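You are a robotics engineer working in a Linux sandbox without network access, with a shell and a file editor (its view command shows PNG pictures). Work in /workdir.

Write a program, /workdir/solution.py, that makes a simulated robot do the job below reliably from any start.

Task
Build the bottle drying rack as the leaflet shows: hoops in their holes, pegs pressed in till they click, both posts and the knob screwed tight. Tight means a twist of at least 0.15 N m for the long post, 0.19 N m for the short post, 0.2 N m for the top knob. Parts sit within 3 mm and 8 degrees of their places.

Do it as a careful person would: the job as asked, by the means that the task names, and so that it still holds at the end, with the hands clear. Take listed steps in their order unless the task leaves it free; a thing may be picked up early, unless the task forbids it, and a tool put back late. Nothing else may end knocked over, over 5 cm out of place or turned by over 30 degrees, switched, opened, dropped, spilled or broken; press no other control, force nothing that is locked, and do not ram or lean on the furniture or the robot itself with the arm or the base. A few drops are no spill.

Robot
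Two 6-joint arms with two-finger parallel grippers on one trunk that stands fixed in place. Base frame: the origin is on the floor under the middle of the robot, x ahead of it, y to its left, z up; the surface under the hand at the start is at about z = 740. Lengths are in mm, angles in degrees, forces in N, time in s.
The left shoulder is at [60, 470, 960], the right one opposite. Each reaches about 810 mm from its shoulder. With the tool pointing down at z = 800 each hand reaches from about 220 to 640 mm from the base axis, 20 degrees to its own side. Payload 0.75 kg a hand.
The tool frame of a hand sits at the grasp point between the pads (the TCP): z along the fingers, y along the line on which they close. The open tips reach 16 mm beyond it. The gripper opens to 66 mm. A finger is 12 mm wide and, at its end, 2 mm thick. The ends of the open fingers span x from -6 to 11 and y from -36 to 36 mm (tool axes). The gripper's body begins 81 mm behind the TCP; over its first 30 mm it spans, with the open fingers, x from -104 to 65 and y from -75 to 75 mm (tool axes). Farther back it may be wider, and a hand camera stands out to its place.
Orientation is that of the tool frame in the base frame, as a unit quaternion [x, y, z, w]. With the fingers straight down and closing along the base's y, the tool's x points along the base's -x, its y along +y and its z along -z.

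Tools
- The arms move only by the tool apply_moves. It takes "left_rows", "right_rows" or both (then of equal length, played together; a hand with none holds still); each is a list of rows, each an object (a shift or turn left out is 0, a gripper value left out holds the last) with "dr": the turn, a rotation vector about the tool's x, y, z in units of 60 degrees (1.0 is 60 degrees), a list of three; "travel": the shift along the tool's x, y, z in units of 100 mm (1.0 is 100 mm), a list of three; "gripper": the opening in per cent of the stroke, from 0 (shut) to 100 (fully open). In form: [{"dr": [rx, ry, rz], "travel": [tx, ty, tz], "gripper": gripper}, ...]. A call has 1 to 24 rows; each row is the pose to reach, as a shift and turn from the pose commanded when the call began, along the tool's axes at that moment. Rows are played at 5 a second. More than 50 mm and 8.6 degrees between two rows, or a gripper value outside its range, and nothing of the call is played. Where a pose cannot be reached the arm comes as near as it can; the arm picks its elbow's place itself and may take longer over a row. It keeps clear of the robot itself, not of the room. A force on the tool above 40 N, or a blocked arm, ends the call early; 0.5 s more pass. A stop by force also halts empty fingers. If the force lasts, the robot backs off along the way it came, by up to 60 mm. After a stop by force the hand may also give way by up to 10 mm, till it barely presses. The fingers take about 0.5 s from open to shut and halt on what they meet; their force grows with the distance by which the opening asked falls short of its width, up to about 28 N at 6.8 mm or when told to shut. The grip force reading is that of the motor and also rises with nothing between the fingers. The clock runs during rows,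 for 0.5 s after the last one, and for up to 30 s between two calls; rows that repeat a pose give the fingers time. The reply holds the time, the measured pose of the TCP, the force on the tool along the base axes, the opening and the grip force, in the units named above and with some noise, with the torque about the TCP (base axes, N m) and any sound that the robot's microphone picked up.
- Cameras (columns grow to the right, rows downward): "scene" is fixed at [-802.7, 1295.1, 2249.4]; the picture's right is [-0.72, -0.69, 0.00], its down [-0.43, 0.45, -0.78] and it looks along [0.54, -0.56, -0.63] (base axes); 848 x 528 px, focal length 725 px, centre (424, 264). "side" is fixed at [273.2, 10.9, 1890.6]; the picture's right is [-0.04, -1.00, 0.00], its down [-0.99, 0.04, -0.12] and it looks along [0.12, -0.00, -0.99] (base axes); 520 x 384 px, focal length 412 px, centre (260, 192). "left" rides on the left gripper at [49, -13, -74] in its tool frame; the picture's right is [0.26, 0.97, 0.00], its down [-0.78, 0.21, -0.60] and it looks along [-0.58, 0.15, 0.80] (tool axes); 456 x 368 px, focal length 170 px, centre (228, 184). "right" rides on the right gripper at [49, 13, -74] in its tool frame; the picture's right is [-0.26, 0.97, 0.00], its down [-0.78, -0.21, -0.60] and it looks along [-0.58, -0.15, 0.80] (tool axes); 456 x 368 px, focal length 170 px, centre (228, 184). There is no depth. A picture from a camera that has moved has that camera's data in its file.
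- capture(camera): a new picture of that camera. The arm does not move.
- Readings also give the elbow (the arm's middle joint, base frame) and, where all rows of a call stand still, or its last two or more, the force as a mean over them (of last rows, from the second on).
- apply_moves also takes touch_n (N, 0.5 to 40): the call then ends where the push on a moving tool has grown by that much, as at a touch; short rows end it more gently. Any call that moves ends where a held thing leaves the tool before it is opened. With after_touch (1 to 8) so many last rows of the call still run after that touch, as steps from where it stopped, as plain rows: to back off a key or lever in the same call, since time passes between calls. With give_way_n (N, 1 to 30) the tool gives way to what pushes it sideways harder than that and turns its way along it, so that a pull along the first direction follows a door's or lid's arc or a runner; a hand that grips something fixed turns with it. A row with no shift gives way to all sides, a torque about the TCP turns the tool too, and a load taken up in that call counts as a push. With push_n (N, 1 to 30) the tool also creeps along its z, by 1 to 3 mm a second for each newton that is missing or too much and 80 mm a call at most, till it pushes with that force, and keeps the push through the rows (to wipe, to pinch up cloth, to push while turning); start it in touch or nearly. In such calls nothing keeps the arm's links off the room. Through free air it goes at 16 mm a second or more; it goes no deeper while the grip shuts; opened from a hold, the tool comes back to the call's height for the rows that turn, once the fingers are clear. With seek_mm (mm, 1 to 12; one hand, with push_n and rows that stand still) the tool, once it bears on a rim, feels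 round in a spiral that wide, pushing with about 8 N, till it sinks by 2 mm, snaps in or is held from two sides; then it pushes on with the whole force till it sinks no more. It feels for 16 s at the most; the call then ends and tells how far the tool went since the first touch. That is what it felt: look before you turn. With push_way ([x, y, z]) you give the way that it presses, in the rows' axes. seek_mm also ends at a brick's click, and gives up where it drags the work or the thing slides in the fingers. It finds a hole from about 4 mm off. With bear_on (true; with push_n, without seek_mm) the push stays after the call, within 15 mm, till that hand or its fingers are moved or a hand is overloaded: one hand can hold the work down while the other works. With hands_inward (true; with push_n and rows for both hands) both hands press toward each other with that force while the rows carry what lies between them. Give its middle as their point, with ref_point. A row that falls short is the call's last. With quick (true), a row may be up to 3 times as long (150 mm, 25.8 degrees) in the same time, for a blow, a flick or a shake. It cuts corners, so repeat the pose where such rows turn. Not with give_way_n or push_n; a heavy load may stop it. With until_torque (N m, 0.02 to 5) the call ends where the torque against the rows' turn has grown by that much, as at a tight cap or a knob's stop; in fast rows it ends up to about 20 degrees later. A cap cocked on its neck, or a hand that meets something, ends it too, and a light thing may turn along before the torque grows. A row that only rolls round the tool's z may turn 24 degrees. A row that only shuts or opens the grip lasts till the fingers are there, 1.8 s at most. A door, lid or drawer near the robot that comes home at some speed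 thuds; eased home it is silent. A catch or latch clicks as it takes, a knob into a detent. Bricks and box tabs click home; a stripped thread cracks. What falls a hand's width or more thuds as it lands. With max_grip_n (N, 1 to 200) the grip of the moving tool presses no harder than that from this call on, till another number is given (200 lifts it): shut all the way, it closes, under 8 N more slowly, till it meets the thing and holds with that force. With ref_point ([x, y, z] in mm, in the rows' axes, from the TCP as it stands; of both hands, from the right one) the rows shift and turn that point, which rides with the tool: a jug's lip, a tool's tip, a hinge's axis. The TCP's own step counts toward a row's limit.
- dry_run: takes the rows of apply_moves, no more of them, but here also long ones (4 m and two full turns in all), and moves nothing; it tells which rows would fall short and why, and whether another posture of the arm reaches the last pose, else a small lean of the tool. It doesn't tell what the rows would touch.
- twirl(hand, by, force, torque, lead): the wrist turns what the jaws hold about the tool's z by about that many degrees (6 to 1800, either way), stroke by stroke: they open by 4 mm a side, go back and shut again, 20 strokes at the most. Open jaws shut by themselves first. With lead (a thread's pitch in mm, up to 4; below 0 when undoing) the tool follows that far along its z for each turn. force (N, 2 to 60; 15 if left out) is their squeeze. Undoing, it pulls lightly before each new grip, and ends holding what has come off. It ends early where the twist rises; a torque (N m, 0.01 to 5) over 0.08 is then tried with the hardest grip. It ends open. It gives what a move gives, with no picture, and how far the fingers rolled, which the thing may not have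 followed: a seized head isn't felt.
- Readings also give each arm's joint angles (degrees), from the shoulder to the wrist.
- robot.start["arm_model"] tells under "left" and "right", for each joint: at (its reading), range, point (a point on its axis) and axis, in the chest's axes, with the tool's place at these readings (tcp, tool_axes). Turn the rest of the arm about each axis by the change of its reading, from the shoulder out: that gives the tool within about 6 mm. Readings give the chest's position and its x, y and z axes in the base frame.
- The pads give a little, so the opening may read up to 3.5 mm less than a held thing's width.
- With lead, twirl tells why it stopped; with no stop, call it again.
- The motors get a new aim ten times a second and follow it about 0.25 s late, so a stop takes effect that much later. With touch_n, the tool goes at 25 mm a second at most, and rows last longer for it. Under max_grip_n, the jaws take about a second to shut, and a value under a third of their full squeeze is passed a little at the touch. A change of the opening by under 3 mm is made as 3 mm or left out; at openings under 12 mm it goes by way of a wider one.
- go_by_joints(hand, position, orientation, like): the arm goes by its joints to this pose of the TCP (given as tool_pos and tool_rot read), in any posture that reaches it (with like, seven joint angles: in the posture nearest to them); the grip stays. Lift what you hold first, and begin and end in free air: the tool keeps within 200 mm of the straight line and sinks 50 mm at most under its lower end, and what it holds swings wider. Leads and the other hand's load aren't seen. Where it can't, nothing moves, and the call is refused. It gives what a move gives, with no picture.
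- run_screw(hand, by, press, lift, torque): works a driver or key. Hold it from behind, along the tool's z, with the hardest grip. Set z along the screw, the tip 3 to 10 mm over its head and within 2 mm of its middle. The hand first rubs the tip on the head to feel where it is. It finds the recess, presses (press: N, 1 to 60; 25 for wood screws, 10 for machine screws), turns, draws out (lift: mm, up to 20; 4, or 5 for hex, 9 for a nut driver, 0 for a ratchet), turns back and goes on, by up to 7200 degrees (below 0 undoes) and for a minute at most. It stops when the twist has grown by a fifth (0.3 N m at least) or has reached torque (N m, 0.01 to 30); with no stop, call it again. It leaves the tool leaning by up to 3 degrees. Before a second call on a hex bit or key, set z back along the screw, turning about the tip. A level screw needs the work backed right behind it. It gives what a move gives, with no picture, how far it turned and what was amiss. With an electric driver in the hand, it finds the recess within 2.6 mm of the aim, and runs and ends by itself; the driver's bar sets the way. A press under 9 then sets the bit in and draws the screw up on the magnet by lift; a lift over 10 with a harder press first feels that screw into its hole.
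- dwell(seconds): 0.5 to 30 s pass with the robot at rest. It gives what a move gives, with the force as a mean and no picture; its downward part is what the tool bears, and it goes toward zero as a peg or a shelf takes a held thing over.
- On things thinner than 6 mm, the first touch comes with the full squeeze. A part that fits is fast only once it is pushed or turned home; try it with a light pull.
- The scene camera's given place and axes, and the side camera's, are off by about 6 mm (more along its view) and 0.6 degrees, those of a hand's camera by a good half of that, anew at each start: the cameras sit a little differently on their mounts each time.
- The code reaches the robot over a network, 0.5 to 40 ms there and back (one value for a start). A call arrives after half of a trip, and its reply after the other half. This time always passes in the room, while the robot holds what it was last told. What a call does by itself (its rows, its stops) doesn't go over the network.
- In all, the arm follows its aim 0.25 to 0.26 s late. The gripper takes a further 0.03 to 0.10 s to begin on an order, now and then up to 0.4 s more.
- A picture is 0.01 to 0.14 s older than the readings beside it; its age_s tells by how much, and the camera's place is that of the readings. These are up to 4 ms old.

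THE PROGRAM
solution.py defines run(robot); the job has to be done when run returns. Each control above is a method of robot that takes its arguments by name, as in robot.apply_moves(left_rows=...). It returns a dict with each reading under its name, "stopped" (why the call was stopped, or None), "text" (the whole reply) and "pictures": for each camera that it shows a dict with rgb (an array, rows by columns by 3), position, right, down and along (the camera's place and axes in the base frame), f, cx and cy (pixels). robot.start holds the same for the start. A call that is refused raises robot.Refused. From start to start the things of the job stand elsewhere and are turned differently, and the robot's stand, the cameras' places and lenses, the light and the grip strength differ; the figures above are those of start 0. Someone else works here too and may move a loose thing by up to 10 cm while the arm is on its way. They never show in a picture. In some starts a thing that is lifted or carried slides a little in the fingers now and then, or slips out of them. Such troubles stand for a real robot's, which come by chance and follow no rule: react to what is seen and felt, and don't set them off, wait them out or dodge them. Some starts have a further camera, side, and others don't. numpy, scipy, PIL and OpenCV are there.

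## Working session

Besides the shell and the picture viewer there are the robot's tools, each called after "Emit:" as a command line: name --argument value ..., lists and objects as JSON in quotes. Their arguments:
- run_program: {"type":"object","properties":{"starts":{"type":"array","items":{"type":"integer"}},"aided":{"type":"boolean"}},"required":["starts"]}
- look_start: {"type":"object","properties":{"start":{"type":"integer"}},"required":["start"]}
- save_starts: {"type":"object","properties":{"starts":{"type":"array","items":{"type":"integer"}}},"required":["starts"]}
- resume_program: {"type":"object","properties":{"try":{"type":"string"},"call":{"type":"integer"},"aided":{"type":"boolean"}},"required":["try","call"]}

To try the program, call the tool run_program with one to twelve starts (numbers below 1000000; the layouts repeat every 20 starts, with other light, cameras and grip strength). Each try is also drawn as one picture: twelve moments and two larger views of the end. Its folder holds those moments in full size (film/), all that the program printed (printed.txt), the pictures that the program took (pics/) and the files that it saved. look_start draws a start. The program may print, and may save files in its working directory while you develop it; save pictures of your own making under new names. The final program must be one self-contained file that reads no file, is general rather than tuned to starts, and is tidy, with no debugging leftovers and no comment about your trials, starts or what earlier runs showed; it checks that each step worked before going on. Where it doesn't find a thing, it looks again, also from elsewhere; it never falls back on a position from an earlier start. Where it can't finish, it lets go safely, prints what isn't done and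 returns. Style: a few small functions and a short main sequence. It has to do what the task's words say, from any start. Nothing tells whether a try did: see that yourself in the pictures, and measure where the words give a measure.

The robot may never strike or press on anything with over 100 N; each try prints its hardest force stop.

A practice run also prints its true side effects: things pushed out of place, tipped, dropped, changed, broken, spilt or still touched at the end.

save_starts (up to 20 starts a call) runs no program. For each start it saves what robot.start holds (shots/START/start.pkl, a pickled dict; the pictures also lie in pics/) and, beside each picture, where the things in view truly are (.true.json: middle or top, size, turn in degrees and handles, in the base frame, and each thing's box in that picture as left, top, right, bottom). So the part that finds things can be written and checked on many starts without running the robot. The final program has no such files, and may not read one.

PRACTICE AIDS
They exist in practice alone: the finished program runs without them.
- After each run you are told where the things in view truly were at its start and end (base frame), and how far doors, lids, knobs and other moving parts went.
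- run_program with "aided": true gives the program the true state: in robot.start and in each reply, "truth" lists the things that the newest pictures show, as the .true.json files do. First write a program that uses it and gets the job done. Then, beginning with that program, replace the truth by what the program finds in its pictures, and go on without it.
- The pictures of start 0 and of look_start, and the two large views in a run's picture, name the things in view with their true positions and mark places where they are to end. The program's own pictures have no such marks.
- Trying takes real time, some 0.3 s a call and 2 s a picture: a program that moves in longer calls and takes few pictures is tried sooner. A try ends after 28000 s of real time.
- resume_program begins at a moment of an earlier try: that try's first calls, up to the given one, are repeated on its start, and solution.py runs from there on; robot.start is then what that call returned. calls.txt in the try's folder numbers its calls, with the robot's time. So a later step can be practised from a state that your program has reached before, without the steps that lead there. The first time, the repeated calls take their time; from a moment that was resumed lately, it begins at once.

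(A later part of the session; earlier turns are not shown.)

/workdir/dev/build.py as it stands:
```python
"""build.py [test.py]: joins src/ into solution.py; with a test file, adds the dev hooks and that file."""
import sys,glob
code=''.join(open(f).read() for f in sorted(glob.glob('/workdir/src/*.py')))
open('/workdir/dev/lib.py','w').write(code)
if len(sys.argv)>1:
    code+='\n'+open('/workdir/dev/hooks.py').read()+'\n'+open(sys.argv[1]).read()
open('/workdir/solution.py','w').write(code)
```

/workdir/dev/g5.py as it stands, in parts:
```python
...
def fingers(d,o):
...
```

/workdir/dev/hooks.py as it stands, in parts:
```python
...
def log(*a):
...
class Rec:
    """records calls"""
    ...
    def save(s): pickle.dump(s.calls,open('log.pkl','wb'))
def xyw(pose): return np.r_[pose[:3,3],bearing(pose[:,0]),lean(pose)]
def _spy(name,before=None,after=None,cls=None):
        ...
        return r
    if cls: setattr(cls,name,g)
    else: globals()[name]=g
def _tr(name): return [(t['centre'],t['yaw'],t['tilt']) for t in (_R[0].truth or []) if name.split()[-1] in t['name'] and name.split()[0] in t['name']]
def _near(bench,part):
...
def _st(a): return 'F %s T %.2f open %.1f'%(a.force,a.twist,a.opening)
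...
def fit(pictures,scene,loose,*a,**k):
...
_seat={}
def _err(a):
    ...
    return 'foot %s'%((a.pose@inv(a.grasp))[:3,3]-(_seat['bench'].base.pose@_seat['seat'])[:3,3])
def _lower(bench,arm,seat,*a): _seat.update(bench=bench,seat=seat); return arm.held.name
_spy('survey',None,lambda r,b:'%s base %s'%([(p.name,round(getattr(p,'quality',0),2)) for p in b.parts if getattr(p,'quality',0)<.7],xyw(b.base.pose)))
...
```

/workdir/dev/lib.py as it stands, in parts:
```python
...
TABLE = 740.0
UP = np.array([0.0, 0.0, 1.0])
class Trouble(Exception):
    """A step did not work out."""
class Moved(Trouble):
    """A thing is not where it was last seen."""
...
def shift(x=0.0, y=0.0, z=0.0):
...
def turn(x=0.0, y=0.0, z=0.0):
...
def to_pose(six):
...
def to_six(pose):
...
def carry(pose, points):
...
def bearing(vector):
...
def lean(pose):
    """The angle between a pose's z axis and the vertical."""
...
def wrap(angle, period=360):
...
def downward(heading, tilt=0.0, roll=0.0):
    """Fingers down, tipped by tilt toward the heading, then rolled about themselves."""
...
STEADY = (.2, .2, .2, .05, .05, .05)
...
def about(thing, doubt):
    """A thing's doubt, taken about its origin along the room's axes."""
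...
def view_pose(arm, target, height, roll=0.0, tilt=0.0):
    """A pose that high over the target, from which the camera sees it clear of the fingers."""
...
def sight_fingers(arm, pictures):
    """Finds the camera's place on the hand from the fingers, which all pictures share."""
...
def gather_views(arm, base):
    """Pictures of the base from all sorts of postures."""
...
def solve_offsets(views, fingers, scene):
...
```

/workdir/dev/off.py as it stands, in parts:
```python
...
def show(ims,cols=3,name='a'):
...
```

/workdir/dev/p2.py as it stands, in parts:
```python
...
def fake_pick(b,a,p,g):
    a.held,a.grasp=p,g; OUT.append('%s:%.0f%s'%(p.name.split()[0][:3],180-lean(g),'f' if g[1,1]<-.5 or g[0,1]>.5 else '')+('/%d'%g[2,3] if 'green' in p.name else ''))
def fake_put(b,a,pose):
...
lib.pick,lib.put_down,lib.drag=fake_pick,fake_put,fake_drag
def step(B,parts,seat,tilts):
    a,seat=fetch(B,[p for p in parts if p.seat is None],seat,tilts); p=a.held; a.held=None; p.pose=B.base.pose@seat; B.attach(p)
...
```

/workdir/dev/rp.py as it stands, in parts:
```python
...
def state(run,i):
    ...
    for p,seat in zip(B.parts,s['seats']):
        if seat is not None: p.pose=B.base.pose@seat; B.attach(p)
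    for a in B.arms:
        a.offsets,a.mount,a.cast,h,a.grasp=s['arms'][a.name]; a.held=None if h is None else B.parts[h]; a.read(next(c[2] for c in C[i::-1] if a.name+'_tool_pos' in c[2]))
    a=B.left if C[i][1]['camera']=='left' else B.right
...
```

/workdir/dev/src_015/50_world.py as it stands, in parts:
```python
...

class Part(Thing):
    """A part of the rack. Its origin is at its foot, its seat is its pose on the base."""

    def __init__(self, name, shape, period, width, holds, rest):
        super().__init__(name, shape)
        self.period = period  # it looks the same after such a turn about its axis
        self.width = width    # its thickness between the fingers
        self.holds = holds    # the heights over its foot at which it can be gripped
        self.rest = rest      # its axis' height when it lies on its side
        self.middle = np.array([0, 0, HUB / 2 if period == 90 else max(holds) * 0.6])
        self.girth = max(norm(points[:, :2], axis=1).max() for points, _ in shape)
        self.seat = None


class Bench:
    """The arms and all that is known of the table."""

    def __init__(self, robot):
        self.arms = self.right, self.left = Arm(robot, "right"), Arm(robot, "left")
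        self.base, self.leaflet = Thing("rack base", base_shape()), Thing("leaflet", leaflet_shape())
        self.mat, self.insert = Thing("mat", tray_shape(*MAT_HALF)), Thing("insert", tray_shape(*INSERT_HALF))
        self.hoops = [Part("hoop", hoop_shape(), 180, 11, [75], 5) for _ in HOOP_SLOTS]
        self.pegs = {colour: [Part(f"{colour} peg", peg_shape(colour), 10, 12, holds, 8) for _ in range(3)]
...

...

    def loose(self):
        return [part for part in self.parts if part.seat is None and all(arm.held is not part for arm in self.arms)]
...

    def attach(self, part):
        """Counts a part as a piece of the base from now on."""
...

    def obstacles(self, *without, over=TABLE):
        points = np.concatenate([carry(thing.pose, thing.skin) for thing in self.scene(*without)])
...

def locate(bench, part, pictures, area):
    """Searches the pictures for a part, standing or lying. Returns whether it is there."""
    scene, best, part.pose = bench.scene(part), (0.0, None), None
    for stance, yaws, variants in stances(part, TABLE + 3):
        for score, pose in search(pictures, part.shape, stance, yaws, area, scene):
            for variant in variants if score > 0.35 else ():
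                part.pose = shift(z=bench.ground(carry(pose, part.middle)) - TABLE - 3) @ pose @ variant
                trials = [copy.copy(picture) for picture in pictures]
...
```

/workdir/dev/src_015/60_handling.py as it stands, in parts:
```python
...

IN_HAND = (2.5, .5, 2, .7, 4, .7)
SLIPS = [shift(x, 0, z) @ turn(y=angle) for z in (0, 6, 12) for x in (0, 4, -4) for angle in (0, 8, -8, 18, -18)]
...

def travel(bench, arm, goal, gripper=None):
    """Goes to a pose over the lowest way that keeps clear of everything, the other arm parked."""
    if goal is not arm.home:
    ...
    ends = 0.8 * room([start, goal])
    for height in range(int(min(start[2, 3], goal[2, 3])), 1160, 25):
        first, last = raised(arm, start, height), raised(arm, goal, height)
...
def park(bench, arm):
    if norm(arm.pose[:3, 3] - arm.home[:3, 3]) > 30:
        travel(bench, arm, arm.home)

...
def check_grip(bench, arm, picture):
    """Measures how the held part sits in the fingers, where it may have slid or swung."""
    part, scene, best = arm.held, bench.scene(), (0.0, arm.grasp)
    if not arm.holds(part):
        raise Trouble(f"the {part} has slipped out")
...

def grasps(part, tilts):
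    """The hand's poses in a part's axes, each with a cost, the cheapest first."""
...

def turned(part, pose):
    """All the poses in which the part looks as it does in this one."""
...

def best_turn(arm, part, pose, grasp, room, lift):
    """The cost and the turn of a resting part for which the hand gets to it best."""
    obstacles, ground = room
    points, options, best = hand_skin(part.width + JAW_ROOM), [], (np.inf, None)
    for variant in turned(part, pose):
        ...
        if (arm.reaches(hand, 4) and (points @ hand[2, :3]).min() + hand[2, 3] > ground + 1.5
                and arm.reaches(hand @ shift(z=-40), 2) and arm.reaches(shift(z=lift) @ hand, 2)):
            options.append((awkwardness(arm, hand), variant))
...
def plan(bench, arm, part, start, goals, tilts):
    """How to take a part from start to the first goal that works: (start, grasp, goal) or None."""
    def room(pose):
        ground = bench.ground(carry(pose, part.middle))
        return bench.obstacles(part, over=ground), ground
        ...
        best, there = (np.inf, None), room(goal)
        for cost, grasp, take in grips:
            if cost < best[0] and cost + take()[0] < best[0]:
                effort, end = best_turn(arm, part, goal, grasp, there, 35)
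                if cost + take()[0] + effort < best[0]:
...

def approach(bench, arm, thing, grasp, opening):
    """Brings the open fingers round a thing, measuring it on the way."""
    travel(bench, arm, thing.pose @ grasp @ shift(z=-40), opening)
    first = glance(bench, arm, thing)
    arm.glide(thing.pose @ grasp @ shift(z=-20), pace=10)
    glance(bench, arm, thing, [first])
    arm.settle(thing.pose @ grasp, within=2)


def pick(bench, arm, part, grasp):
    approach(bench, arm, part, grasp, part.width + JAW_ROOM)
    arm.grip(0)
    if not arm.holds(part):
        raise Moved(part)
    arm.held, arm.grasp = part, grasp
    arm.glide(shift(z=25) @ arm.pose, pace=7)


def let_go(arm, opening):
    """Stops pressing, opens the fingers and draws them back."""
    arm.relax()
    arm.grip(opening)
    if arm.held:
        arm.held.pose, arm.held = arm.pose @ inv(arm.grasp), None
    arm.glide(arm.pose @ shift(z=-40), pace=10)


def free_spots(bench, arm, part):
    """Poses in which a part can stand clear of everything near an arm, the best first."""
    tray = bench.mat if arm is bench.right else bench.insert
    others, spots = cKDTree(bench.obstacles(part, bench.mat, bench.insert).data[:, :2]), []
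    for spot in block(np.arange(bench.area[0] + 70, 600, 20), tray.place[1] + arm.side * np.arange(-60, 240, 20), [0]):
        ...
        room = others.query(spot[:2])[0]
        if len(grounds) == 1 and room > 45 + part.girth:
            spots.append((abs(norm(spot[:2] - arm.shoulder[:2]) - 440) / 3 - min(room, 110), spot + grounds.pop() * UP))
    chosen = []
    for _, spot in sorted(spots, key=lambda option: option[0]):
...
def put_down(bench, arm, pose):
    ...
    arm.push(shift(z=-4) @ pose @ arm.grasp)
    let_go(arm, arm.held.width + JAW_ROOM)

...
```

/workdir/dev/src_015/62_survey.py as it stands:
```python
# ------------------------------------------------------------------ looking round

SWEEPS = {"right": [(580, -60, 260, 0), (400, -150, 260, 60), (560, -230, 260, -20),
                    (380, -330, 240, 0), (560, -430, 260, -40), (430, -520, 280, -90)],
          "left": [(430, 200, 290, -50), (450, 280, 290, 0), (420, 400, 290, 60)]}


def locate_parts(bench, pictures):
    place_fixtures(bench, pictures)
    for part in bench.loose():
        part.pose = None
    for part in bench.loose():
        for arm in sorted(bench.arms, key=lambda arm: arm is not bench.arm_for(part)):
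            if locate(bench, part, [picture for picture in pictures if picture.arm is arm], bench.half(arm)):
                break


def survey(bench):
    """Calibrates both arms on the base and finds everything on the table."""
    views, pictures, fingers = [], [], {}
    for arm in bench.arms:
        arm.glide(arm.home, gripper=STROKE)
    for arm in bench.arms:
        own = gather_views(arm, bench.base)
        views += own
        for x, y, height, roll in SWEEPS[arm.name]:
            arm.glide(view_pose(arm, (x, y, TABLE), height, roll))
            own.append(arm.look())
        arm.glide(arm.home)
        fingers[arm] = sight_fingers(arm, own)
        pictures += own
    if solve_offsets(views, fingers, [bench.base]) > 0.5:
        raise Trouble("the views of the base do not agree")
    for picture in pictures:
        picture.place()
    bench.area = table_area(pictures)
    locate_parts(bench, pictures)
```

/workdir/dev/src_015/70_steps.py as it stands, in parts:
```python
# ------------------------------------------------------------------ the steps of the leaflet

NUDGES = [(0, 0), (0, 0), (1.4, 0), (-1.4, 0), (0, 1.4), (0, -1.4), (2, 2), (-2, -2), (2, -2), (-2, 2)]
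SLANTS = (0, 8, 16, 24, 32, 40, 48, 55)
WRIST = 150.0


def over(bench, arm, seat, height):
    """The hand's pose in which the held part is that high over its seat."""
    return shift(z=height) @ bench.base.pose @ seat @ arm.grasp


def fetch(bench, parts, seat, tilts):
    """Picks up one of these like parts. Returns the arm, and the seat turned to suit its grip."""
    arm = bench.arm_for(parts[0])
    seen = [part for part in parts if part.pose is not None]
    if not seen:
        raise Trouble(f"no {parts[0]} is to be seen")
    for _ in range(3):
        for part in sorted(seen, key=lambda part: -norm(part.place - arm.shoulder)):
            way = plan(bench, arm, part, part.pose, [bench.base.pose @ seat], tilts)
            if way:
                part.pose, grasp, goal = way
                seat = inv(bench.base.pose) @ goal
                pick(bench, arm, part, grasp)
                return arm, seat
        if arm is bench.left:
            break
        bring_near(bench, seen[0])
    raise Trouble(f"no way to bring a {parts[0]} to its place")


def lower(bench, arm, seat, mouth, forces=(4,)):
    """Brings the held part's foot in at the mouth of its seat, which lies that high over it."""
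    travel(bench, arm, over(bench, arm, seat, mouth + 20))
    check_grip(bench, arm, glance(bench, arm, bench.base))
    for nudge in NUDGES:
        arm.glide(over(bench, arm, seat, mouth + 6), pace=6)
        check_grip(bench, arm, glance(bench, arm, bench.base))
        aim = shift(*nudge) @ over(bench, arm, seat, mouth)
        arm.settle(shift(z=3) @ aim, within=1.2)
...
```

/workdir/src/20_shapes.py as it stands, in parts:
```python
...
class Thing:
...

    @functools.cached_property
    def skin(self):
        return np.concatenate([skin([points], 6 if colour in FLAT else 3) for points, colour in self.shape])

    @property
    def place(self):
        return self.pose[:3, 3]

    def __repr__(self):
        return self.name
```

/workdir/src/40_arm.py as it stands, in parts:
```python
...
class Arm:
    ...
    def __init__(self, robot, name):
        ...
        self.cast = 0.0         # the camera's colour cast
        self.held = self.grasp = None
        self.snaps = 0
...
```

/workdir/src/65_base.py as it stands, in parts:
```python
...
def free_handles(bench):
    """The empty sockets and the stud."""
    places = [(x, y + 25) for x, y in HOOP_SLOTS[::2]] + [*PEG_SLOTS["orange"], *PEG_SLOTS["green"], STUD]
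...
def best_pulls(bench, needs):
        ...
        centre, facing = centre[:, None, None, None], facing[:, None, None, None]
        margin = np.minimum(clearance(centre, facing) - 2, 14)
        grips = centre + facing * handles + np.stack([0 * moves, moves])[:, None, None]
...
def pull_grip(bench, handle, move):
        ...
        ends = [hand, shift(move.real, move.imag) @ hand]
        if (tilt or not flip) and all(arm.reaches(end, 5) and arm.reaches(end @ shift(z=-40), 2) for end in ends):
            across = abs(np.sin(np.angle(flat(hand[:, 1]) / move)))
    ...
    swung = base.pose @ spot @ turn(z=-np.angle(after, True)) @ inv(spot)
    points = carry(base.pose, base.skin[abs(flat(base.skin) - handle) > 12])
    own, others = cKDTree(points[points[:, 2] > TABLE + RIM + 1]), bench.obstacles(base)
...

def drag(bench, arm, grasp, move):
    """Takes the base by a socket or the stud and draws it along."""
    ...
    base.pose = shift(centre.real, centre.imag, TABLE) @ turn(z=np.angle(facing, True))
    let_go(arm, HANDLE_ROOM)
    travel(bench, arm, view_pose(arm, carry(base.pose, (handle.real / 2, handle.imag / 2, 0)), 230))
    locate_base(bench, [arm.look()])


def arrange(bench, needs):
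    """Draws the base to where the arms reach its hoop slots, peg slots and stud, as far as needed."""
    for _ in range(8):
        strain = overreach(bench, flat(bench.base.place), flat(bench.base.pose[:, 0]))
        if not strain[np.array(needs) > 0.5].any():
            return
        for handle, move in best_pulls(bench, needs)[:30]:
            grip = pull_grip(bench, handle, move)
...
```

```bash
cd /workdir && python3 - <<'E'
def sub(f,a,b,n=1):
    s=open(f).read(); assert s.count(a)>=1,(f,a); open(f,'w').write(s.replace(a,b) if n==0 else s.replace(a,b,n))
def cut(f,a,b,new):
    s=open(f).read(); i=s.index(a); j=s.index(b,i+1) if b else len(s); open(f,'w').write(s[:i]+new+s[j:])
W='src/50_world.py'
cut(W,'class Part(Thing):','class Bench:','''class Part(Thing):
    """A part of the rack. Its origin is at its foot, its seat is its pose on the base."""

    def __init__(self, name, shape, period, grips, rest, rise=0.0):
        super().__init__(name, shape)
        self.period = period  # it looks the same after such a turn about its axis
        self.grips = grips    # where it can be held: (height over its foot, heading, thickness)
        self.rest = rest      # its axis' height when it lies on its side
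        self.rise = rise      # what it adds to the tower's height
        self.middle = np.array([0, 0, HUB / 2 if period == 90 else max(grips)[0] * 0.6])
        self.girth = max(norm(points[:, :2], axis=1).max() for points, _ in shape)
        self.seat = None

    def width(self, grasp):
        """Its thickness between the fingers."""
        return min(self.grips, key=lambda grip: abs(wrap(bearing(grasp[:, 1]) - 90 - grip[1], 180)))[2]


''')
cut(W,'        self.hoops = [','    def loose(self)','''        self.hoops = [Part("hoop", hoop_shape(), 180, [(75, 90, 11), (45, 0, 56.6)], 4.5) for _ in HOOP_SLOTS]
        self.pegs = {colour: [Part(f"{colour} peg", peg_shape(colour), 10, grips, 7.5) for _ in range(3)]
                     for colour, grips in (("orange", [(77, 0, 12)]), ("green", [(95, 0, 12), (132, 0, 12)]))}
        self.posts = [Part(name, post_shape(name), 10, [(top - 8, 0, 26)], 13, top)
                      for name, top in POST_BODY.items()]
        self.crowns = [Part(f"{colour} crown", crown_shape(colour), 90, [(18.5, 0, 31)], None, HUB)
                       for colour in CROWN_ARM]
        self.knob = Part("top knob", knob_shape(), 10, [(26, 0, 32)], 16)
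        self.parts = [*self.hoops, *self.pegs["orange"], *self.pegs["green"], *self.crowns, self.knob, *self.posts]
        self.area = None

''')
cut(W,'    def attach(self, part):','    def obstacles(','''    def attach(self, part, seat):
        """Counts a part as a piece of the base from now on."""
        part.seat, part.pose = seat, None
        self.base.skin = np.r_[self.base.skin, carry(seat, part.skin)]
        self.base.shape += [(carry(seat, points), colour) for points, colour in part.shape]

    def tower_seat(self):
        """The seat of the tower's next part."""
        return shift(*STUD, FLOOR + sum(part.rise for part in self.parts if part.seat is not None))

    def ground(self, point):
        """The height of the surface at a point."""
        tower = self.base.pose @ self.tower_seat()
        if norm(tower[:2, 3] - point[:2]) < 13:
            return tower[2, 3]
        for thing, half, top in ((self.base, BASE_HALF, FLOOR), (self.mat, MAT_HALF, 5), (self.insert, INSERT_HALF, 5)):
            if thing.pose is not None and (abs(carry(inv(thing.pose), point)[:2]) < half).all():
                return TABLE + top
        return TABLE

''')
sub(W,'def locate(bench, part, pictures, area):','def locate(bench, part, pictures, area, floor=TABLE + 3):')
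sub(W,'in stances(part, TABLE + 3):','in stances(part, floor):')
sub(W,'shift(z=bench.ground(carry(pose, part.middle)) - TABLE - 3)','shift(z=bench.ground(carry(pose, part.middle)) - floor)')

H='src/60_handling.py'
sub(H,'''def travel(bench, arm, goal, gripper=None):
    """Goes to a pose over the lowest way that keeps clear of everything, the other arm parked."""''','''def travel(bench, arm, goal, gripper=None, low=TABLE):
    """Goes to a pose over the lowest way that keeps clear of everything, the other arm parked."""''')
sub(H,'range(int(min(start[2, 3], goal[2, 3])), 1160, 25)','range(int(max(min(start[2, 3], goal[2, 3]), low)), 1160, 25)')
sub(H,'        travel(bench, arm, arm.home)','        travel(bench, arm, arm.home, low=TABLE + 260)')
sub(H,'''(0.0, arm.grasp)
    if not arm.holds(part):''','''(0.3, arm.grasp)
    if not arm.holds(arm.width):''')
cut(H,'def grasps(part, tilts):','def turned(','''@functools.cache
def grasps(part, tilts):
    """The hand's poses in a part's axes, each with a cost, the cheapest first."""
    found, own = [], cKDTree(part.skin)
    for (rank, (hold, heading, width)), tilt, flip in itertools.product(enumerate(part.grips), tilts, (0, 180)):
        for back in (0, 5, 10, 13, 16, 18) if tilt > 25 and part.rest else [0]:
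            grasp = shift(z=hold) @ downward(heading, tilt, flip) @ shift(-2.5 * (part.period == 90), 0, -back)
            if gap(own, [grasp], hand_skin(width + JAW_ROOM), 3) > 2.5:
                found.append(((min(tilt, 45) / 15) ** 1.5 + flip / 180 + back / 5 + 2 * rank + width / 10, grasp))
    return sorted(found, key=lambda option: option[0])


''')
sub(H,'''def best_turn(arm, part, pose, grasp, room, lift):''','''def surroundings(bench, part, pose):
    """The obstacles round a part that rests in a pose, and the height of the surface under it."""
    ground = bench.ground(carry(pose, part.middle))
    return bench.obstacles(part, over=ground), ground


def best_turn(arm, part, pose, grasp, room):''')
sub(H,'hand_skin(part.width + JAW_ROOM), []','hand_skin(part.width(grasp) + JAW_ROOM), []')
sub(H,'''and arm.reaches(hand @ shift(z=-40), 2) and arm.reaches(shift(z=lift) @ hand, 2)):''','''and arm.reaches(hand @ shift(z=-CLEAR), 1) and arm.reaches(shift(z=CLEAR) @ hand, 1)):''')
cut(H,'    def room(pose):\n        ground','        for cost, grasp, take in grips:','''    here = surroundings(bench, part, start)
    grips = [(cost, grasp, functools.cache(functools.partial(best_turn, arm, part, start, grasp, here)))
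             for cost, grasp in grasps(part, tilts)]
    for goal in goals:
        best, there = (np.inf, None), surroundings(bench, part, goal)
''')
sub(H,'best_turn(arm, part, goal, grasp, there, 35)','best_turn(arm, part, goal, grasp, there)')
sub(H,'IN_HAND = (','CLEAR = 35.0  # how far the hand stands back from a grip\nIN_HAND = (')
cut(H,'def approach(','def free_spots(','''def approach(bench, arm, thing, grasp, opening):
    """Brings the open fingers round a thing, measuring it on the way."""
    travel(bench, arm, thing.pose @ grasp @ shift(z=-CLEAR - 5), opening)
    first = glance(bench, arm, thing)
    arm.glide(thing.pose @ grasp @ shift(z=-20), pace=10)
    glance(bench, arm, thing, [first])
    arm.settle(thing.pose @ grasp, within=2)


def pick(bench, arm, part, grasp):
    approach(bench, arm, part, grasp, part.width(grasp) + JAW_ROOM)
    if lean(part.pose) > 45:
        arm.push(shift(z=-2) @ part.pose @ grasp)
    arm.grip(0)
    if not arm.holds(part.width(grasp)):
        raise Moved(part)
    along_pads = to_six(inv(part.pose @ grasp) @ arm.pose) * (1, 0, 1, 0, 1, 0)
    arm.held, arm.grasp, arm.width = part, grasp @ to_pose(along_pads), part.width(grasp)
    arm.glide(shift(z=25) @ arm.pose, pace=7)


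def let_go(arm):
    """Stops pressing, opens the fingers and draws them back."""
    arm.relax()
    if arm.held:
        arm.held.pose, arm.held = arm.pose @ inv(arm.grasp), None
    arm.grip(arm.opening + JAW_ROOM + 1)
    arm.glide(arm.pose @ shift(z=-CLEAR), pace=10)


''')
sub(H,'shift(z=-CLEAR - 5), opening)','shift(z=-CLEAR), opening)')
cut(H,'        if len(grounds) == 1 and room','    chosen = []','''        flaws = (len(grounds) > 1) + max(45 + part.girth - room, 0) / 10
        cost = 200 * flaws + abs(norm(spot[:2] - arm.shoulder[:2]) - 440) / 3 - min(room, 110)
        spots.append((cost, spot + max(grounds) * UP))
''')
cut(H,'    let_go(arm, arm.held.width + JAW_ROOM)',None,'''    let_go(arm)


def lay_down(bench, arm):
    """Lowers the held part, as it hangs under the hand, on to a free spot."""
    spot = free_spots(bench, arm, arm.held)[0]
    hand = spot @ downward(arm.heading(spot[:, 3])) @ shift(z=-load_skin(arm, arm.opening)[:, 2].max())
    put_down(bench, arm, hand @ inv(arm.grasp))


def bring_near(bench, part):
    """Stands a part near its arm or, if that cannot be done at once, lays it there."""
    arm = bench.arm_for(part)
    spots = free_spots(bench, arm, part)
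    lying = [spot @ turn(z=arm.heading(spot[:, 3]) + 180 + angle) @ shift(-part.middle[2], 0, part.rest) @ turn(y=90)
             for spot in spots[:2] for angle in (0, 45, -45) if part.rest]
    for goals, tilts in ((spots * (arm is bench.right), range(0, 75, 8)), (lying, range(50, 135, 10))):
        way = plan(bench, arm, part, part.pose, goals, tilts)
        if way:
            part.pose, grasp, goal = way
            pick(bench, arm, part, grasp)
            put_down(bench, arm, goal)
            return True
    return False


def clear_way(bench):
    """Takes loose parts away from between the trays, where the base has to move."""
    for part in bench.loose():
        if part.pose is not None and bench.arm_for(part) is bench.right and part.place[1] > bench.mat.place[1] + 110:
            bring_near(bench, part)


''')
sub('src/40_arm.py','self.held = self.grasp = None','self.held = self.grasp = self.width = None')

open('src/62_survey.py','w').write('''# ------------------------------------------------------------------ looking round
# Views are (x, y) looked at, the hand's height and its roll.

SWEEPS = {"right": [(580, -60, 260, 0), (400, -150, 260, 60), (560, -230, 260, -20),
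                    (380, -330, 250, 0), (560, -430, 260, -40), (430, -520, 280, -90)],
          "left": [(430, 200, 290, -50), (450, 280, 290, 0), (420, 400, 290, 60)]}
MIDDLE = [(360, 0, 270, -40), (500, 60, 270, 0), (340, 160, 270, 30)]
ELSEWHERE = [(0, 0, 0, 0), (-50, 40, 10, 35), (30, -50, 20, -35)]


def sweep(arm, views):
    pictures = []
    for x, y, height, roll in views:
        arm.glide(view_pose(arm, (x, y, TABLE), height, roll))
        pictures.append(arm.look())
    arm.glide(arm.home)
    return pictures


def locate_parts(bench, pictures):
    """Finds each loose part: on its arm's side, on the other side or on top of the tower."""
    place_fixtures(bench, pictures)
    x, y, top = (bench.base.pose @ bench.tower_seat())[:3, 3]
    for part in bench.loose():
        part.pose = None
    for part in bench.loose():
        arms = sorted(bench.arms, key=lambda arm: arm is not bench.arm_for(part))
        places = [(arm, bench.half(arm), TABLE + 3) for arm in arms]
        places.insert(1, (arms[0], (x - 12, x + 12, y - 12, y + 12), top))
        for arm, area, floor in places:
            if locate(bench, part, [picture for picture in pictures if picture.arm is arm], area, floor):
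                break


def survey(bench):
    """Calibrates both arms on the base and finds everything on the table."""
    views, pictures, fingers, bench.base.pose = [], [], {}, None
    for arm in bench.arms:
        arm.offsets, arm.mount = np.zeros(6), to_pose(MOUNTS[arm.name])
        arm.glide(arm.home, gripper=STROKE)
    for arm in bench.arms:
        own = gather_views(arm, bench.base)
        views += own
        own += sweep(arm, SWEEPS[arm.name])
        fingers[arm] = sight_fingers(arm, own)
        pictures += own
    if solve_offsets(views, fingers, [bench.base]) > 0.5:
        raise Trouble("the views of the base do not agree")
    for picture in pictures:
        picture.place()
    bench.area = table_area(pictures)
    locate_parts(bench, pictures)


def look_round(bench, attempt):
    """Finds everything anew, each time from other places."""
    pictures = []
    for arm, views in ((bench.right, SWEEPS["right"]), (bench.left, MIDDLE + SWEEPS["left"])):
        arm.grip(STROKE)
        pictures += sweep(arm, np.add(views, ELSEWHERE[attempt % len(ELSEWHERE)]))
    locate_base(bench, pictures)
    locate_parts(bench, pictures)


def count_parts(bench):
    for part in bench.loose():
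        if part.pose is None:
            raise Trouble(f"no {part} is to be seen")


''')
B='src/65_base.py'
sub(B,'''    let_go(arm, HANDLE_ROOM)
    travel(bench, arm, view_pose(arm, carry(base.pose, (handle.real / 2, handle.imag / 2, 0)), 230))
    locate_base(bench, [arm.look()])
''','''    let_go(arm)
    view_base(bench, arm)
''')
sub(B,'''def drag(bench''','''def view_base(bench, arm, roll=0.0):
    travel(bench, arm, view_pose(arm, bench.base.place, 270, roll))
    locate_base(bench, [arm.look()])


def drag(bench''')
sub(B,'margin = np.minimum(clearance(centre, facing) - 2, 14)','margin = np.minimum(clearance(centre, facing) - 2, 16)')
sub(B,'arm.reaches(end @ shift(z=-40), 2)','arm.reaches(end @ shift(z=-CLEAR), 2)')
cut(B,'    for _ in range(8):\n        strain','        for handle, move in best','''    for pulls in range(8):
        strain = overreach(bench, flat(bench.base.place), flat(bench.base.pose[:, 0]))
        if not strain[np.array(needs) > 0.5].any() or any(arm.held for arm in bench.arms):
            return
        if pulls == 0:
            clear_way(bench)
''')
open('src/70_steps.py','w').write('''# ------------------------------------------------------------------ the steps of the leaflet

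NUDGES = [(0, 0), (0, 0), (1.4, 0), (-1.4, 0), (0, 1.4), (0, -1.4), (2, 2), (-2, -2), (2, -2), (-2, 2)]
SLANTS = (0, 8, 16, 24, 32, 40, 48, 55)
WRIST = 150.0
THREAD = 6.0  # how high over its seat a post or the knob rests before it is turned
TIGHT = 0.3   # N m


def over(bench, arm, seat, height):
    """The hand's pose in which the held part is that high over its seat."""
    return shift(z=height) @ bench.base.pose @ seat @ arm.grasp


def clearance(bench, arm, seat):
    """How high the held part's foot is over its seat."""
    return (arm.pose @ inv(arm.grasp) - bench.base.pose @ seat)[2, 3]


def next_seat(bench, slots):
    """The free slot that is farthest from the left arm."""
    taken = [part.seat[:2, 3] for part in bench.parts if part.seat is not None]
    seats = [shift(*slot, FLOOR) for slot in slots if all(norm(place - slot) > 10 for place in taken)]
    return max(seats, key=lambda seat: norm((bench.base.pose @ seat)[:3, 3] - bench.left.shoulder))


def fetch(bench, parts, seat, tilts):
    """Gets one of these like parts in hand. Returns the arm, and the seat turned to suit its grip."""
    arm, goal = bench.arm_for(parts[0]), bench.base.pose @ seat
    if arm.held:
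        goal = best_turn(arm, arm.held, goal, arm.grasp, surroundings(bench, arm.held, goal))[1]
        if goal is None:
            raise Trouble(f"the {arm.held} sits badly in the hand")
        return arm, inv(bench.base.pose) @ goal
    count_parts(bench)
    parts = sorted((part for part in parts if part.seat is None),
                   key=lambda part: (lean(part.pose) < 45, -norm(part.place - arm.shoulder)))
    for _ in range(3):
        for part in parts:
            way = plan(bench, arm, part, part.pose, [goal], tilts)
            if way:
                part.pose, grasp, goal = way
                seat = inv(bench.base.pose) @ goal
                pick(bench, arm, part, grasp)
                return arm, seat
        if not bring_near(bench, parts[0]):
            break
    raise Trouble(f"there is no way to bring the {parts[0]} to its place")


def pecks(bench, arm, seat, mouth, forces):
    """Tries the held part again and again at the mouth of its seat, which lies that high over it.

    Yields at each push how high the part stays. A hoop is measured beside its sockets, as
    its feet do not show against them.
    """
    aside = 20 * (arm.held in bench.hoops) * np.sign(carry(inv(bench.base.pose @ seat), arm.shoulder)[0])
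    for nudge in NUDGES:
        travel(bench, arm, over(bench, arm, seat @ shift(aside), mouth + 20))
        check_grip(bench, arm, glance(bench, arm, bench.base))
        arm.glide(over(bench, arm, seat, mouth + 7), pace=6)
        picture = glance(bench, arm, bench.base)
        if not aside:
            check_grip(bench, arm, picture)
        aim = shift(*nudge) @ over(bench, arm, seat, mouth)
        arm.settle(shift(z=3) @ aim, within=1.2)
        arm.push(shift(z=-3) @ aim)
        for force in forces:
            arm.press(aim, force)
            yield clearance(bench, arm, seat)
        arm.glide(shift(z=15) @ arm.pose, pace=6)
    raise Trouble(f"the {arm.held} does not go in")


def lower(bench, arm, seat, mouth, forces):
    for height in pecks(bench, arm, seat, mouth, forces):
        if height < mouth - 4:
            return


def fasten(bench, arm, seat):
    """Lets go of a part that is fast in its seat."""
    bench.attach(arm.held, seat)
    arm.held = None
    let_go(arm)


def set_on(bench, parts, seat, mouth):
    """Sets a part loosely in its place, lets go and checks that it sits there."""
    arm, seat = fetch(bench, parts, seat, SLANTS)
    part = arm.held
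    lower(bench, arm, seat, mouth, (4, 6))
    arm.push(over(bench, arm, seat, -2))
    let_go(arm)
    picture = glance(bench, arm, bench.base)
    part.pose = bench.base.pose @ seat
    share, _ = fit([picture], bench.scene(), about(part, (1, 1, 3, 3, 3, 5)), (), (6, 4, 3, 2, 2), STEADY)[part]
    error = to_six(inv(bench.base.pose @ seat) @ part.pose)
    if share < 0.4 or norm(error[:3]) > 5 or norm(error[3:]) > 7:
        raise Trouble(f"the {part} does not sit in its place")
    bench.attach(part, seat @ turn(*error[3:]))


def set_hoop(bench):
    arrange(bench, (1, .25, .25))
    set_on(bench, bench.hoops, next_seat(bench, HOOP_SLOTS), PIN)


def set_crown(bench, crown):
    arrange(bench, (0, 0, 1))
    set_on(bench, [crown], bench.tower_seat(), STUD_LENGTH)


def press_peg(bench, colour):
    """Presses a peg into its socket till it clicks."""
    arrange(bench, (0, 1, .7))
    arm, seat = fetch(bench, bench.pegs[colour], next_seat(bench, PEG_SLOTS[colour]), SLANTS)
    snaps = arm.snaps
    lower(bench, arm, seat, PIN, (4, 7, 10))
    for force in range(10, 30, 3):
        arm.press(over(bench, arm, seat, 0), force)
        if arm.snaps > snaps:
            return fasten(bench, arm, seat)
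    raise Trouble(f"the {arm.held} does not click")


def start_thread(bench, part):
    """Sets a post or the knob on its stud and turns it till it has sunk on the thread."""
    arrange(bench, (0, 0, 1))
    arm, seat = fetch(bench, [part], bench.tower_seat(), (0,))
    for height in pecks(bench, arm, seat, 13 if part is bench.posts[0] else STUD_LENGTH - HUB, (4,)):
        if height < THREAD + 3:
            arm.roll(-WRIST - arm.joints[5])
            arm.roll(2 * WRIST, until_torque=TIGHT)
            if clearance(bench, arm, seat) < THREAD + 1.5:
                return fasten(bench, arm, seat)
            arm.roll(-WRIST - 15 - arm.joints[5])


def tighten(bench, part):
    """Screws a part down, stroke by stroke, till it resists."""
    arm, (hold, _, width) = bench.right, part.grips[0]
    for _ in range(7):
        place = carry(bench.base.pose @ part.seat, (0, 0, hold + 1))
        grasp = inv(bench.base.pose) @ shift(*place) @ downward(arm.heading(place))
        travel(bench, arm, bench.base.pose @ grasp @ shift(z=-30), width + JAW_ROOM)
        glance(bench, arm, bench.base)
        arm.roll(-WRIST)
        arm.settle(bench.base.pose @ grasp @ turn(z=-WRIST))
        arm.grip(0)
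        if not arm.holds(width):
            raise Moved(part)
        arm.roll(2 * WRIST - 20, until_torque=TIGHT)
        tight = arm.roll(20, pace=4, until_torque=TIGHT) or abs(arm.twist) > 0.25
        let_go(arm)
        arm.roll(-arm.joints[5])
        if tight:
            return
    raise Trouble(f"the {part} does not get tight")


''')
open('src/80_main.py','w').write('''# ------------------------------------------------------------------ the job

ATTEMPTS = 6


def back_off(bench, arm):
    """Gets a hand clear of the work. It keeps what it still holds."""
    if arm.held and arm.holds(arm.width):
        arm.relax()
        arm.glide(raised(arm, arm.pose, arm.pose[2, 3] + 30), pace=7)
    elif arm.held or arm.pose[2, 3] < TABLE + 245:
        let_go(arm)
    park(bench, arm)


def recover(bench, attempt):
    """Takes stock after a mishap. A part in hand gets a second try before it is laid down."""
    for arm in sorted(bench.arms, key=lambda arm: arm.pose[2, 3]):
        back_off(bench, arm)
    for arm in bench.arms:
        if arm.held:
            view_base(bench, arm, ELSEWHERE[attempt % len(ELSEWHERE)][3])
            if attempt % 3:
                return
            lay_down(bench, arm)
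            park(bench, arm)
    look_round(bench, attempt - 1)


def persist(bench, step, *details):
    """Does a step, and does it again after each mishap."""
    for attempt in range(ATTEMPTS):
        try:
            if attempt and bench.area:
                recover(bench, attempt)
            return step(bench, *details)
        except Trouble as trouble:
            print(f"{step.__name__}: {trouble}")
    raise Trouble(f"{step.__name__} failed {ATTEMPTS} times")


def stand_down(bench):
    """Leaves both hands empty and clear of the rack."""
    for arm in bench.arms:
        back_off(bench, arm)
        if arm.held:
            lay_down(bench, arm)
            park(bench, arm)


def build(bench):
    persist(bench, survey)
    persist(bench, count_parts)
    for _ in HOOP_SLOTS:
        persist(bench, set_hoop)
    for colour, slots in PEG_SLOTS.items():
        for _ in slots:
            persist(bench, press_peg, colour)
    for screw, crown in zip([*bench.posts, bench.knob], [*bench.crowns, None]):
        persist(bench, start_thread, screw)
        persist(bench, tighten, screw)
        if crown:
            persist(bench, set_crown, crown)


def run(robot):
    bench = Bench(robot)
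    try:
        build(bench)
    except Trouble as trouble:
        print(f"Not done: {trouble}. Not in place: {[part for part in bench.parts if part.seat is None]}")
    stand_down(bench)
''')
# hooks
h='dev/hooks.py'
cut(h,"def _lower(",None,'''def _pk(bench,arm,seat,*a): _seat.update(bench=bench,seat=seat); return arm.held.name
def snap(B):
    T=[B.base,B.leaflet,B.mat,B.insert,*B.parts]
    return dict(poses=[t.pose for t in T],seats=[p.seat for p in B.parts],area=B.area,arms={a.name:(a.offsets,a.mount,a.cast,B.parts.index(a.held) if a.held else None,a.grasp) for a in (B.left,B.right)})
_S={}; _B=[None]
_spy('__init__',lambda b,r:_B.__setitem__(0,b),None,Bench)
_spy('look',lambda a:_S.__setitem__(len(_R[0].calls),snap(_B[0])),None,Arm)
_spy('locate_parts',None,lambda r,b,P:'%s base %s'%([(p.name,round(getattr(p,'quality',0),2),None if p.pose is None else xyw(p.pose).round()) for p in b.loose() if getattr(p,'quality',0)<.62 or lean(p.pose)>45],xyw(b.base.pose)))
_spy('best_pulls',None,lambda r,b,n:(n,xyw(b.base.pose),overreach(b,flat(b.base.place),flat(b.base.pose[:,0])),len(r)))
_spy('drag',lambda b,a,g,m:(a.name,carry(g,(3,0,12)),np.round(m),'tilt %.0f'%(180-lean(g))),lambda r,b,a,g,m:(xyw(b.base.pose),_last['fit'],_tr('rack base')))
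_spy('pick',lambda b,a,p,g:(p.name,xyw(p.pose),'tilt %.0f'%(180-lean(g))),lambda r,b,a,p,g:_st(a))
_spy('pecks',_pk)
_spy('fasten',lambda b,a,s:_err(a)+_st(a))
_spy('attach',lambda b,p,s:(p.name,xyw(s),_last['fit'],_tr(p.name) if 'crown' in p.name else '',_tr('rack base') if 'crown' in p.name else ''),None,Bench)
_spy('push',lambda a,g:_err(a),lambda r,a,g:_err(a)+_st(a),Arm)
_spy('press',None,lambda r,a,g,f:'%g '%f+_err(a)+_st(a),Arm)
_spy('check_grip',None,lambda r,b,a,p:(_last['fit'],'truth',_near(b,a.held)))
_spy('put_down',lambda b,a,p:xyw(p),lambda r,b,a,p:'done')
_spy('roll',None,lambda r,a,ang,*x,**k:'%.0f %s q6 %.0f '%(ang,r,a.joints[5])+_err(a)+_st(a) if k else None,Arm)
_spy('travel'); _spy('plan',None,lambda r,*a:'none' if r is None else None)
_spy('recover',lambda b,n:n,lambda r,b,n:'ok')
_spy('tighten',lambda b,p:p.name,lambda r,b,p:(_tr(p.name),_tr('yellow crown'),_tr('blue crown'),_tr('rack base')))
for _n in ('set_hoop','press_peg','set_crown','start_thread','survey','count_parts'): _spy(_n)
_run=run
def run(robot):
    robot=Rec(robot)
    try: _run(robot); log('END')
    except Exception: log(traceback.format_exc()); print('CRASH')
    finally: robot.save(); pickle.dump(_S,open('snaps.pkl','wb'))
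''')
sub(h,"    if cls: setattr(cls,name,g)","    g.__name__=name\n    if cls: setattr(cls,name,g)")
open('dev/t0.py','w').write('')
sub('dev/rp.py',"        if seat is not None: p.pose=B.base.pose@seat; B.attach(p)","        if seat is not None: B.attach(p,seat)")
sub('dev/rp.py',"a.held=None if h is None else B.parts[h];","a.held=None if h is None else B.parts[h]; a.width=a.held and a.held.width(a.grasp);")
s=open('dev/p2.py').read()
s=s[:s.index('def step(')]+'''lib.travel=lambda *a,**k:None
def step(B,parts,seat,tilts,n):
    arrange(B,n); o=str(overreach(B,flat(B.base.place),flat(B.base.pose[:,0])).round().astype(int))
    if o!=getattr(B,'o',0): OUT.append(o); B.o=o
    a,seat=fetch(B,parts,seat(),tilts); p=a.held; a.held=None; B.attach(p,seat)
ims=[]
for s in map(int,sys.argv[1:]):
    B=bench(s); OUT=[]; t0=time.time()
    try:
        for slot in HOOP_SLOTS: step(B,B.hoops,lambda:next_seat(B,HOOP_SLOTS),SLANTS,(1,.25,.25))
        for c in PEG_SLOTS:
            for slot in PEG_SLOTS[c]: step(B,B.pegs[c],lambda:next_seat(B,PEG_SLOTS[c]),SLANTS,(0,1,.7))
        for p,t in ((B.posts[0],(0,)),(B.crowns[0],SLANTS),(B.posts[1],(0,)),(B.crowns[1],SLANTS),(B.knob,(0,))): step(B,[p],B.tower_seat,t,(0,0,1))
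    except Trouble as e: OUT.append('TROUBLE '+str(e))
    print('%2d'%s,' '.join(OUT),'%ds'%(time.time()-t0),flush=True); ims.append(top(B,str(s)))
show(ims,4,'p%s'%sys.argv[1])
'''
s=s.replace("'%s:%.0f%s'%(p.name.split()[0][:3],","'%s%.0f%s'%(p.name[0],")
open('dev/p2.py','w').write(s)
E
python3 dev/build.py dev/t0.py && cd dev && (timeout 560 python3 p2.py 0 1 2 3 4 5 6 7 8 9 > /tmp/a & timeout 560 python3 p2.py 10 11 12 13 14 15 16 17 18 19 > /tmp/b; wait; cat /tmp/a /tmp/b)
```

```text
 0 dl24 dr24 [2 0 0] h24f h8 h0 o0 o0 o0 g16/95 g16/95 g8/95 l0 y0 s48 >up s0 b0 t0 1s
10 s56 >up dr0 [2 0 0] h24 h8 h0 o0 o0 o0 g16/95 g8/95 g0/95 l0 y0 s0 b0 t0 1s
11 s56f >up dr0 [0 0 0] h8 h0 h0 o0 o0 o0 g0/95 g0/95 g0/95 l0 y0 s0 b0 t0 1s
12 s64 >up dr0 dr0 [0 0 0] h16 h0 h0 o0 o0 o0 g8/95 g0/95 g0/95 l0 y0 s0 b0 t0 1s
13 dl0 dr0 dl0 [0 9 0] h24 h8 h8 dl0 [0 0 0] o0 o0 o0 g16/95 g16/95 g16/95 l0 y0 s48 >up s0 b0 t0 1s
14 dr0 [ 0  0 87] h16 h8 h0 dr12 dl12 [76  0  0] o0 o0 o0 g16/95 g8/95 g0/95 l0 y0 TROUBLE there is no way to bring the short post to its place 2sTraceback (most recent call last):
  File "/workdir/dev/p2.py", line 23, in <module>
    for p,t in ((B.posts[0],(0,)),(B.crowns[0],SLANTS),(B.posts[1],(0,)),(B.crowns[1],SLANTS),(B.knob,(0,))): step(B,[p],B.tower_seat,t,(0,0,1))
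                                                                                                              ~~~~^^^^^^^^^^^^^^^^^^^^^^^^^^^^^^
  File "/workdir/dev/p2.py", line 13, in step
    arrange(B,n); o=str(overreach(B,flat(B.base.place),flat(B.base.pose[:,0])).round().astype(int))
    ~~~~~~~^^^^^
  File "/workdir/dev/lib.py", line 1380, in arrange
    for handle, move in best_pulls(bench, needs)[:30]:
                        ~~~~~~~~~~^^^^^^^^^^^^^^
  File "/workdir/dev/lib.py", line 1297, in best_pulls
    clearance, handles = free_space(bench), free_handles(bench)[:, None, None]
                                            ~~~~~~~~~~~~^^^^^^^
  File "/workdir/dev/lib.py", line 1289, in free_handles
    return flat([place for place in places if all(norm(seat - place) > 30 for seat in seats)])
  File "/workdir/dev/lib.py", line 1242, in flat
    return points[..., 0] + 1j * points[..., 1]
           ~~~~~~^^^^^^^^
IndexError: index 0 is out of bounds for axis 0 with size 0
Traceback (most recent call last):
  File "/workdir/dev/p2.py", line 23, in <module>
    for p,t in ((B.posts[0],(0,)),(B.crowns[0],SLANTS),(B.posts[1],(0,)),(B.crowns[1],SLANTS),(B.knob,(0,))): step(B,[p],B.tower_seat,t,(0,0,1))
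                                                                                                              ~~~~^^^^^^^^^^^^^^^^^^^^^^^^^^^^^^
  File "/workdir/dev/p2.py", line 13, in step
    arrange(B,n); o=str(overreach(B,flat(B.base.place),flat(B.base.pose[:,0])).round().astype(int))
    ~~~~~~~^^^^^
  File "/workdir/dev/lib.py", line 1380, in arrange
    for handle, move in best_pulls(bench, needs)[:30]:
                        ~~~~~~~~~~^^^^^^^^^^^^^^
  File "/workdir/dev/lib.py", line 1297, in best_pulls
    clearance, handles = free_space(bench), free_handles(bench)[:, None, None]
                                            ~~~~~~~~~~~~^^^^^^^
  File "/workdir/dev/lib.py", line 1289, in free_handles
    return flat([place for place in places if all(norm(seat - place) > 30 for seat in seats)])
  File "/workdir/dev/lib.py", line 1242, in flat
    return points[..., 0] + 1j * points[..., 1]
           ~~~~~~^^^^^^^^
IndexError: index 0 is out of bounds for axis 0 with size 0
```

```bash
cd /workdir && python3 - <<'E'
def sub(f,a,b,n=1):
    s=open(f).read(); assert s.count(a)>=1,(f,a); open(f,'w').write(s.replace(a,b) if n==0 else s.replace(a,b,n))
B='src/65_base.py'
sub(B,'''    """The empty sockets and the stud."""''','''    """The empty sockets and the stud or, once all are filled, the sockets of the short pegs."""''')
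sub(B,'''    return flat([place for place in places if all(norm(seat - place) > 30 for seat in seats)])''','''    return flat([place for place in places if all(norm(seat - place) > 30 for seat in seats)] or PEG_SLOTS["orange"])''')
sub(B,'''base.skin[abs(flat(base.skin) - handle) > 12])''','''base.skin[norm(base.skin - spot[:3, 3], axis=1) > 14])''')
E
python3 dev/build.py dev/t0.py && cd dev && (timeout 560 python3 p2.py 0 1 2 3 4 5 6 7 8 9 > /tmp/a & timeout 560 python3 p2.py 10 11 12 13 14 15 16 17 18 19 > /tmp/b; wait; cat /tmp/a /tmp/b); python3 - <<'E'
from top import *
B=bench(14); print(xyw(B.posts[1].pose),B.posts[1].pose[:3,2], B.area)
a=cv2.imread('/workdir/view/p0.png'); b=cv2.imread('/workdir/view/p10.png'); cv2.imwrite('/workdir/view/a.png',np.r_[a,b])
E
```

```text
 0 dl24 dr24 [2 0 0] h24f h8 h0 o0 o0 o0 g16/95 g16/95 g8/95 l0 y0 s48 >up s0 b0 t0 1s
 1 dl24 [ 0  0 86] h8 h8 h0 dr12 dl0 dl0 [36  0 44] o0 o0 o0 g8/95 g0/95 g0/95 l0 y0 s64 >up s0 b8 t0 >up t0 >up t0 >up TROUBLE there is no way to bring the top knob to its place 4s
 2 s64 >up dr0 dr24 dr0 dr0 [15  9  0] h24 h16f h8 o0 o0 o0 g24/95 g16/95 g16/95 l0 y0 s0 b0 t0 3s
 3 t0 >up dr0 dr0 [  0 143  32] h16 h0 h0 o80 >LY o90f >LY o90f >LY TROUBLE there is no way to bring the orange peg to its place 15s
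 4 dr0 [0 0 0] h8 h0 h0 o0 o0 o0 g0/95 g0/95 g0/95 l0 y0 s100f >LY s64 >up s0 b0 t0 1s
 5 [  0 128   0] h0 h0 h0 t8 >up dr24 dr0 dr24 dr0 dr24 dl0 [78  0  0] o8 o0 o0 g24/95 g16/95 g8/95 l0 y0 s64 >up s0 b0 t0 2s
 6 dr0 dl0 dr0 [ 0 13  0] h16 h8 h8 dl12 dl24 [30  0  0] o0 o0 o0 g24/95 g16/95 g8/95 l0 y0 s0 b0 t0 1s
 7 s48 >up dr0 dl12 dr0 [ 0 39  0] h16 h8 h8 dr0 dl12 [93  0  0] o8 o0 o0 g24/95 g16/95 g0/95 l0 y0 s0 b0 t0 2s
 8 t0 >up dr0 dl36 dr0 dr24 dr0 dr24 dr0 [  0 154   0] h16 h8 h8 dr0 dr24 dr0 dr24 dr0 dr24 dl12 [171  34   0] o16 o0 o0 g32/95 g16/95 g8/95 l0 y0 s120f >LY s64 >up s0 b0 t0 7s
 9 dl12 dr0 dl12 dr0 [ 0 56  0] h16 h8 h8 dr0 dl12 dr0 dl0 [100   0   0] o8 o0 o0 g24/95 g8/95 g0/95 l0 y0 s48 >up s0 b0 t0 2s
10 s56 >up dr0 [2 0 0] h24 h8 h0 o0 o0 o0 g16/95 g8/95 g0/95 l0 y0 s0 b0 t0 1s
11 s56f >up dr0 [0 0 0] h8 h0 h0 o0 o0 o0 g0/95 g0/95 g0/95 l0 y0 s0 b0 t0 1s
12 s64 >up dr0 dr0 [0 0 0] h16 h0 h0 o0 o0 o0 g8/95 g0/95 g0/95 l0 y0 s0 b0 t0 1s
13 dl0 dr0 dl0 [0 9 0] h24 h8 h8 dl0 [0 0 0] o0 o0 o0 g16/95 g16/95 g16/95 l0 y0 s48 >up s0 b0 t0 1s
14 dr0 [ 0  0 87] h16 h8 h0 dr12 dl12 [76  0  0] o0 o0 o0 g16/95 g8/95 g0/95 l0 y0 TROUBLE there is no way to bring the short post to its place 2s
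15 dr0 dr0 dl0 [0 0 2] h16 h8 h0 o0 o0 o0 g16/95 g8/95 g8/95 l0 y0 s64 >up s0 b0 t0 1s
16 t40 >up dr0 dl24 dl24 dr0 [ 0 82  3] h16 h16 h8 o16 o16 o16 g40/107 g40/98 g40/98 l0 y0 s0 b0 t0 5s
17 dr0 dl0 dr24 dr0 [ 0 31  0] h16 h8 h8 dr0 dl12 dr0 dl0 [73  0  0] o0 o0 o0 g16/95 g8/95 g0/95 l0 y0 s90f >LY s64 >up s0 b0 t0 4s
18 dr12 [0 0 0] h16 h0 h0 o0 o0 o0 g0/95 g0/95 g0/95 l0 y0 s48 >up s0 b0 t0 1s
19 dl12 dr0 dr24 [ 0 10  0] h16 h8 h8 o0 o0 o0 g24/95 g16/95 g16/95 l0 y0 s0 b0 t0 1s
[ 675.6 -212.8  752.6   22.8   90. ] [ 0.9  0.5 -0. ] (np.float64(288.0), np.float64(796.0), np.float64(-596.0), np.float64(600.0))
```

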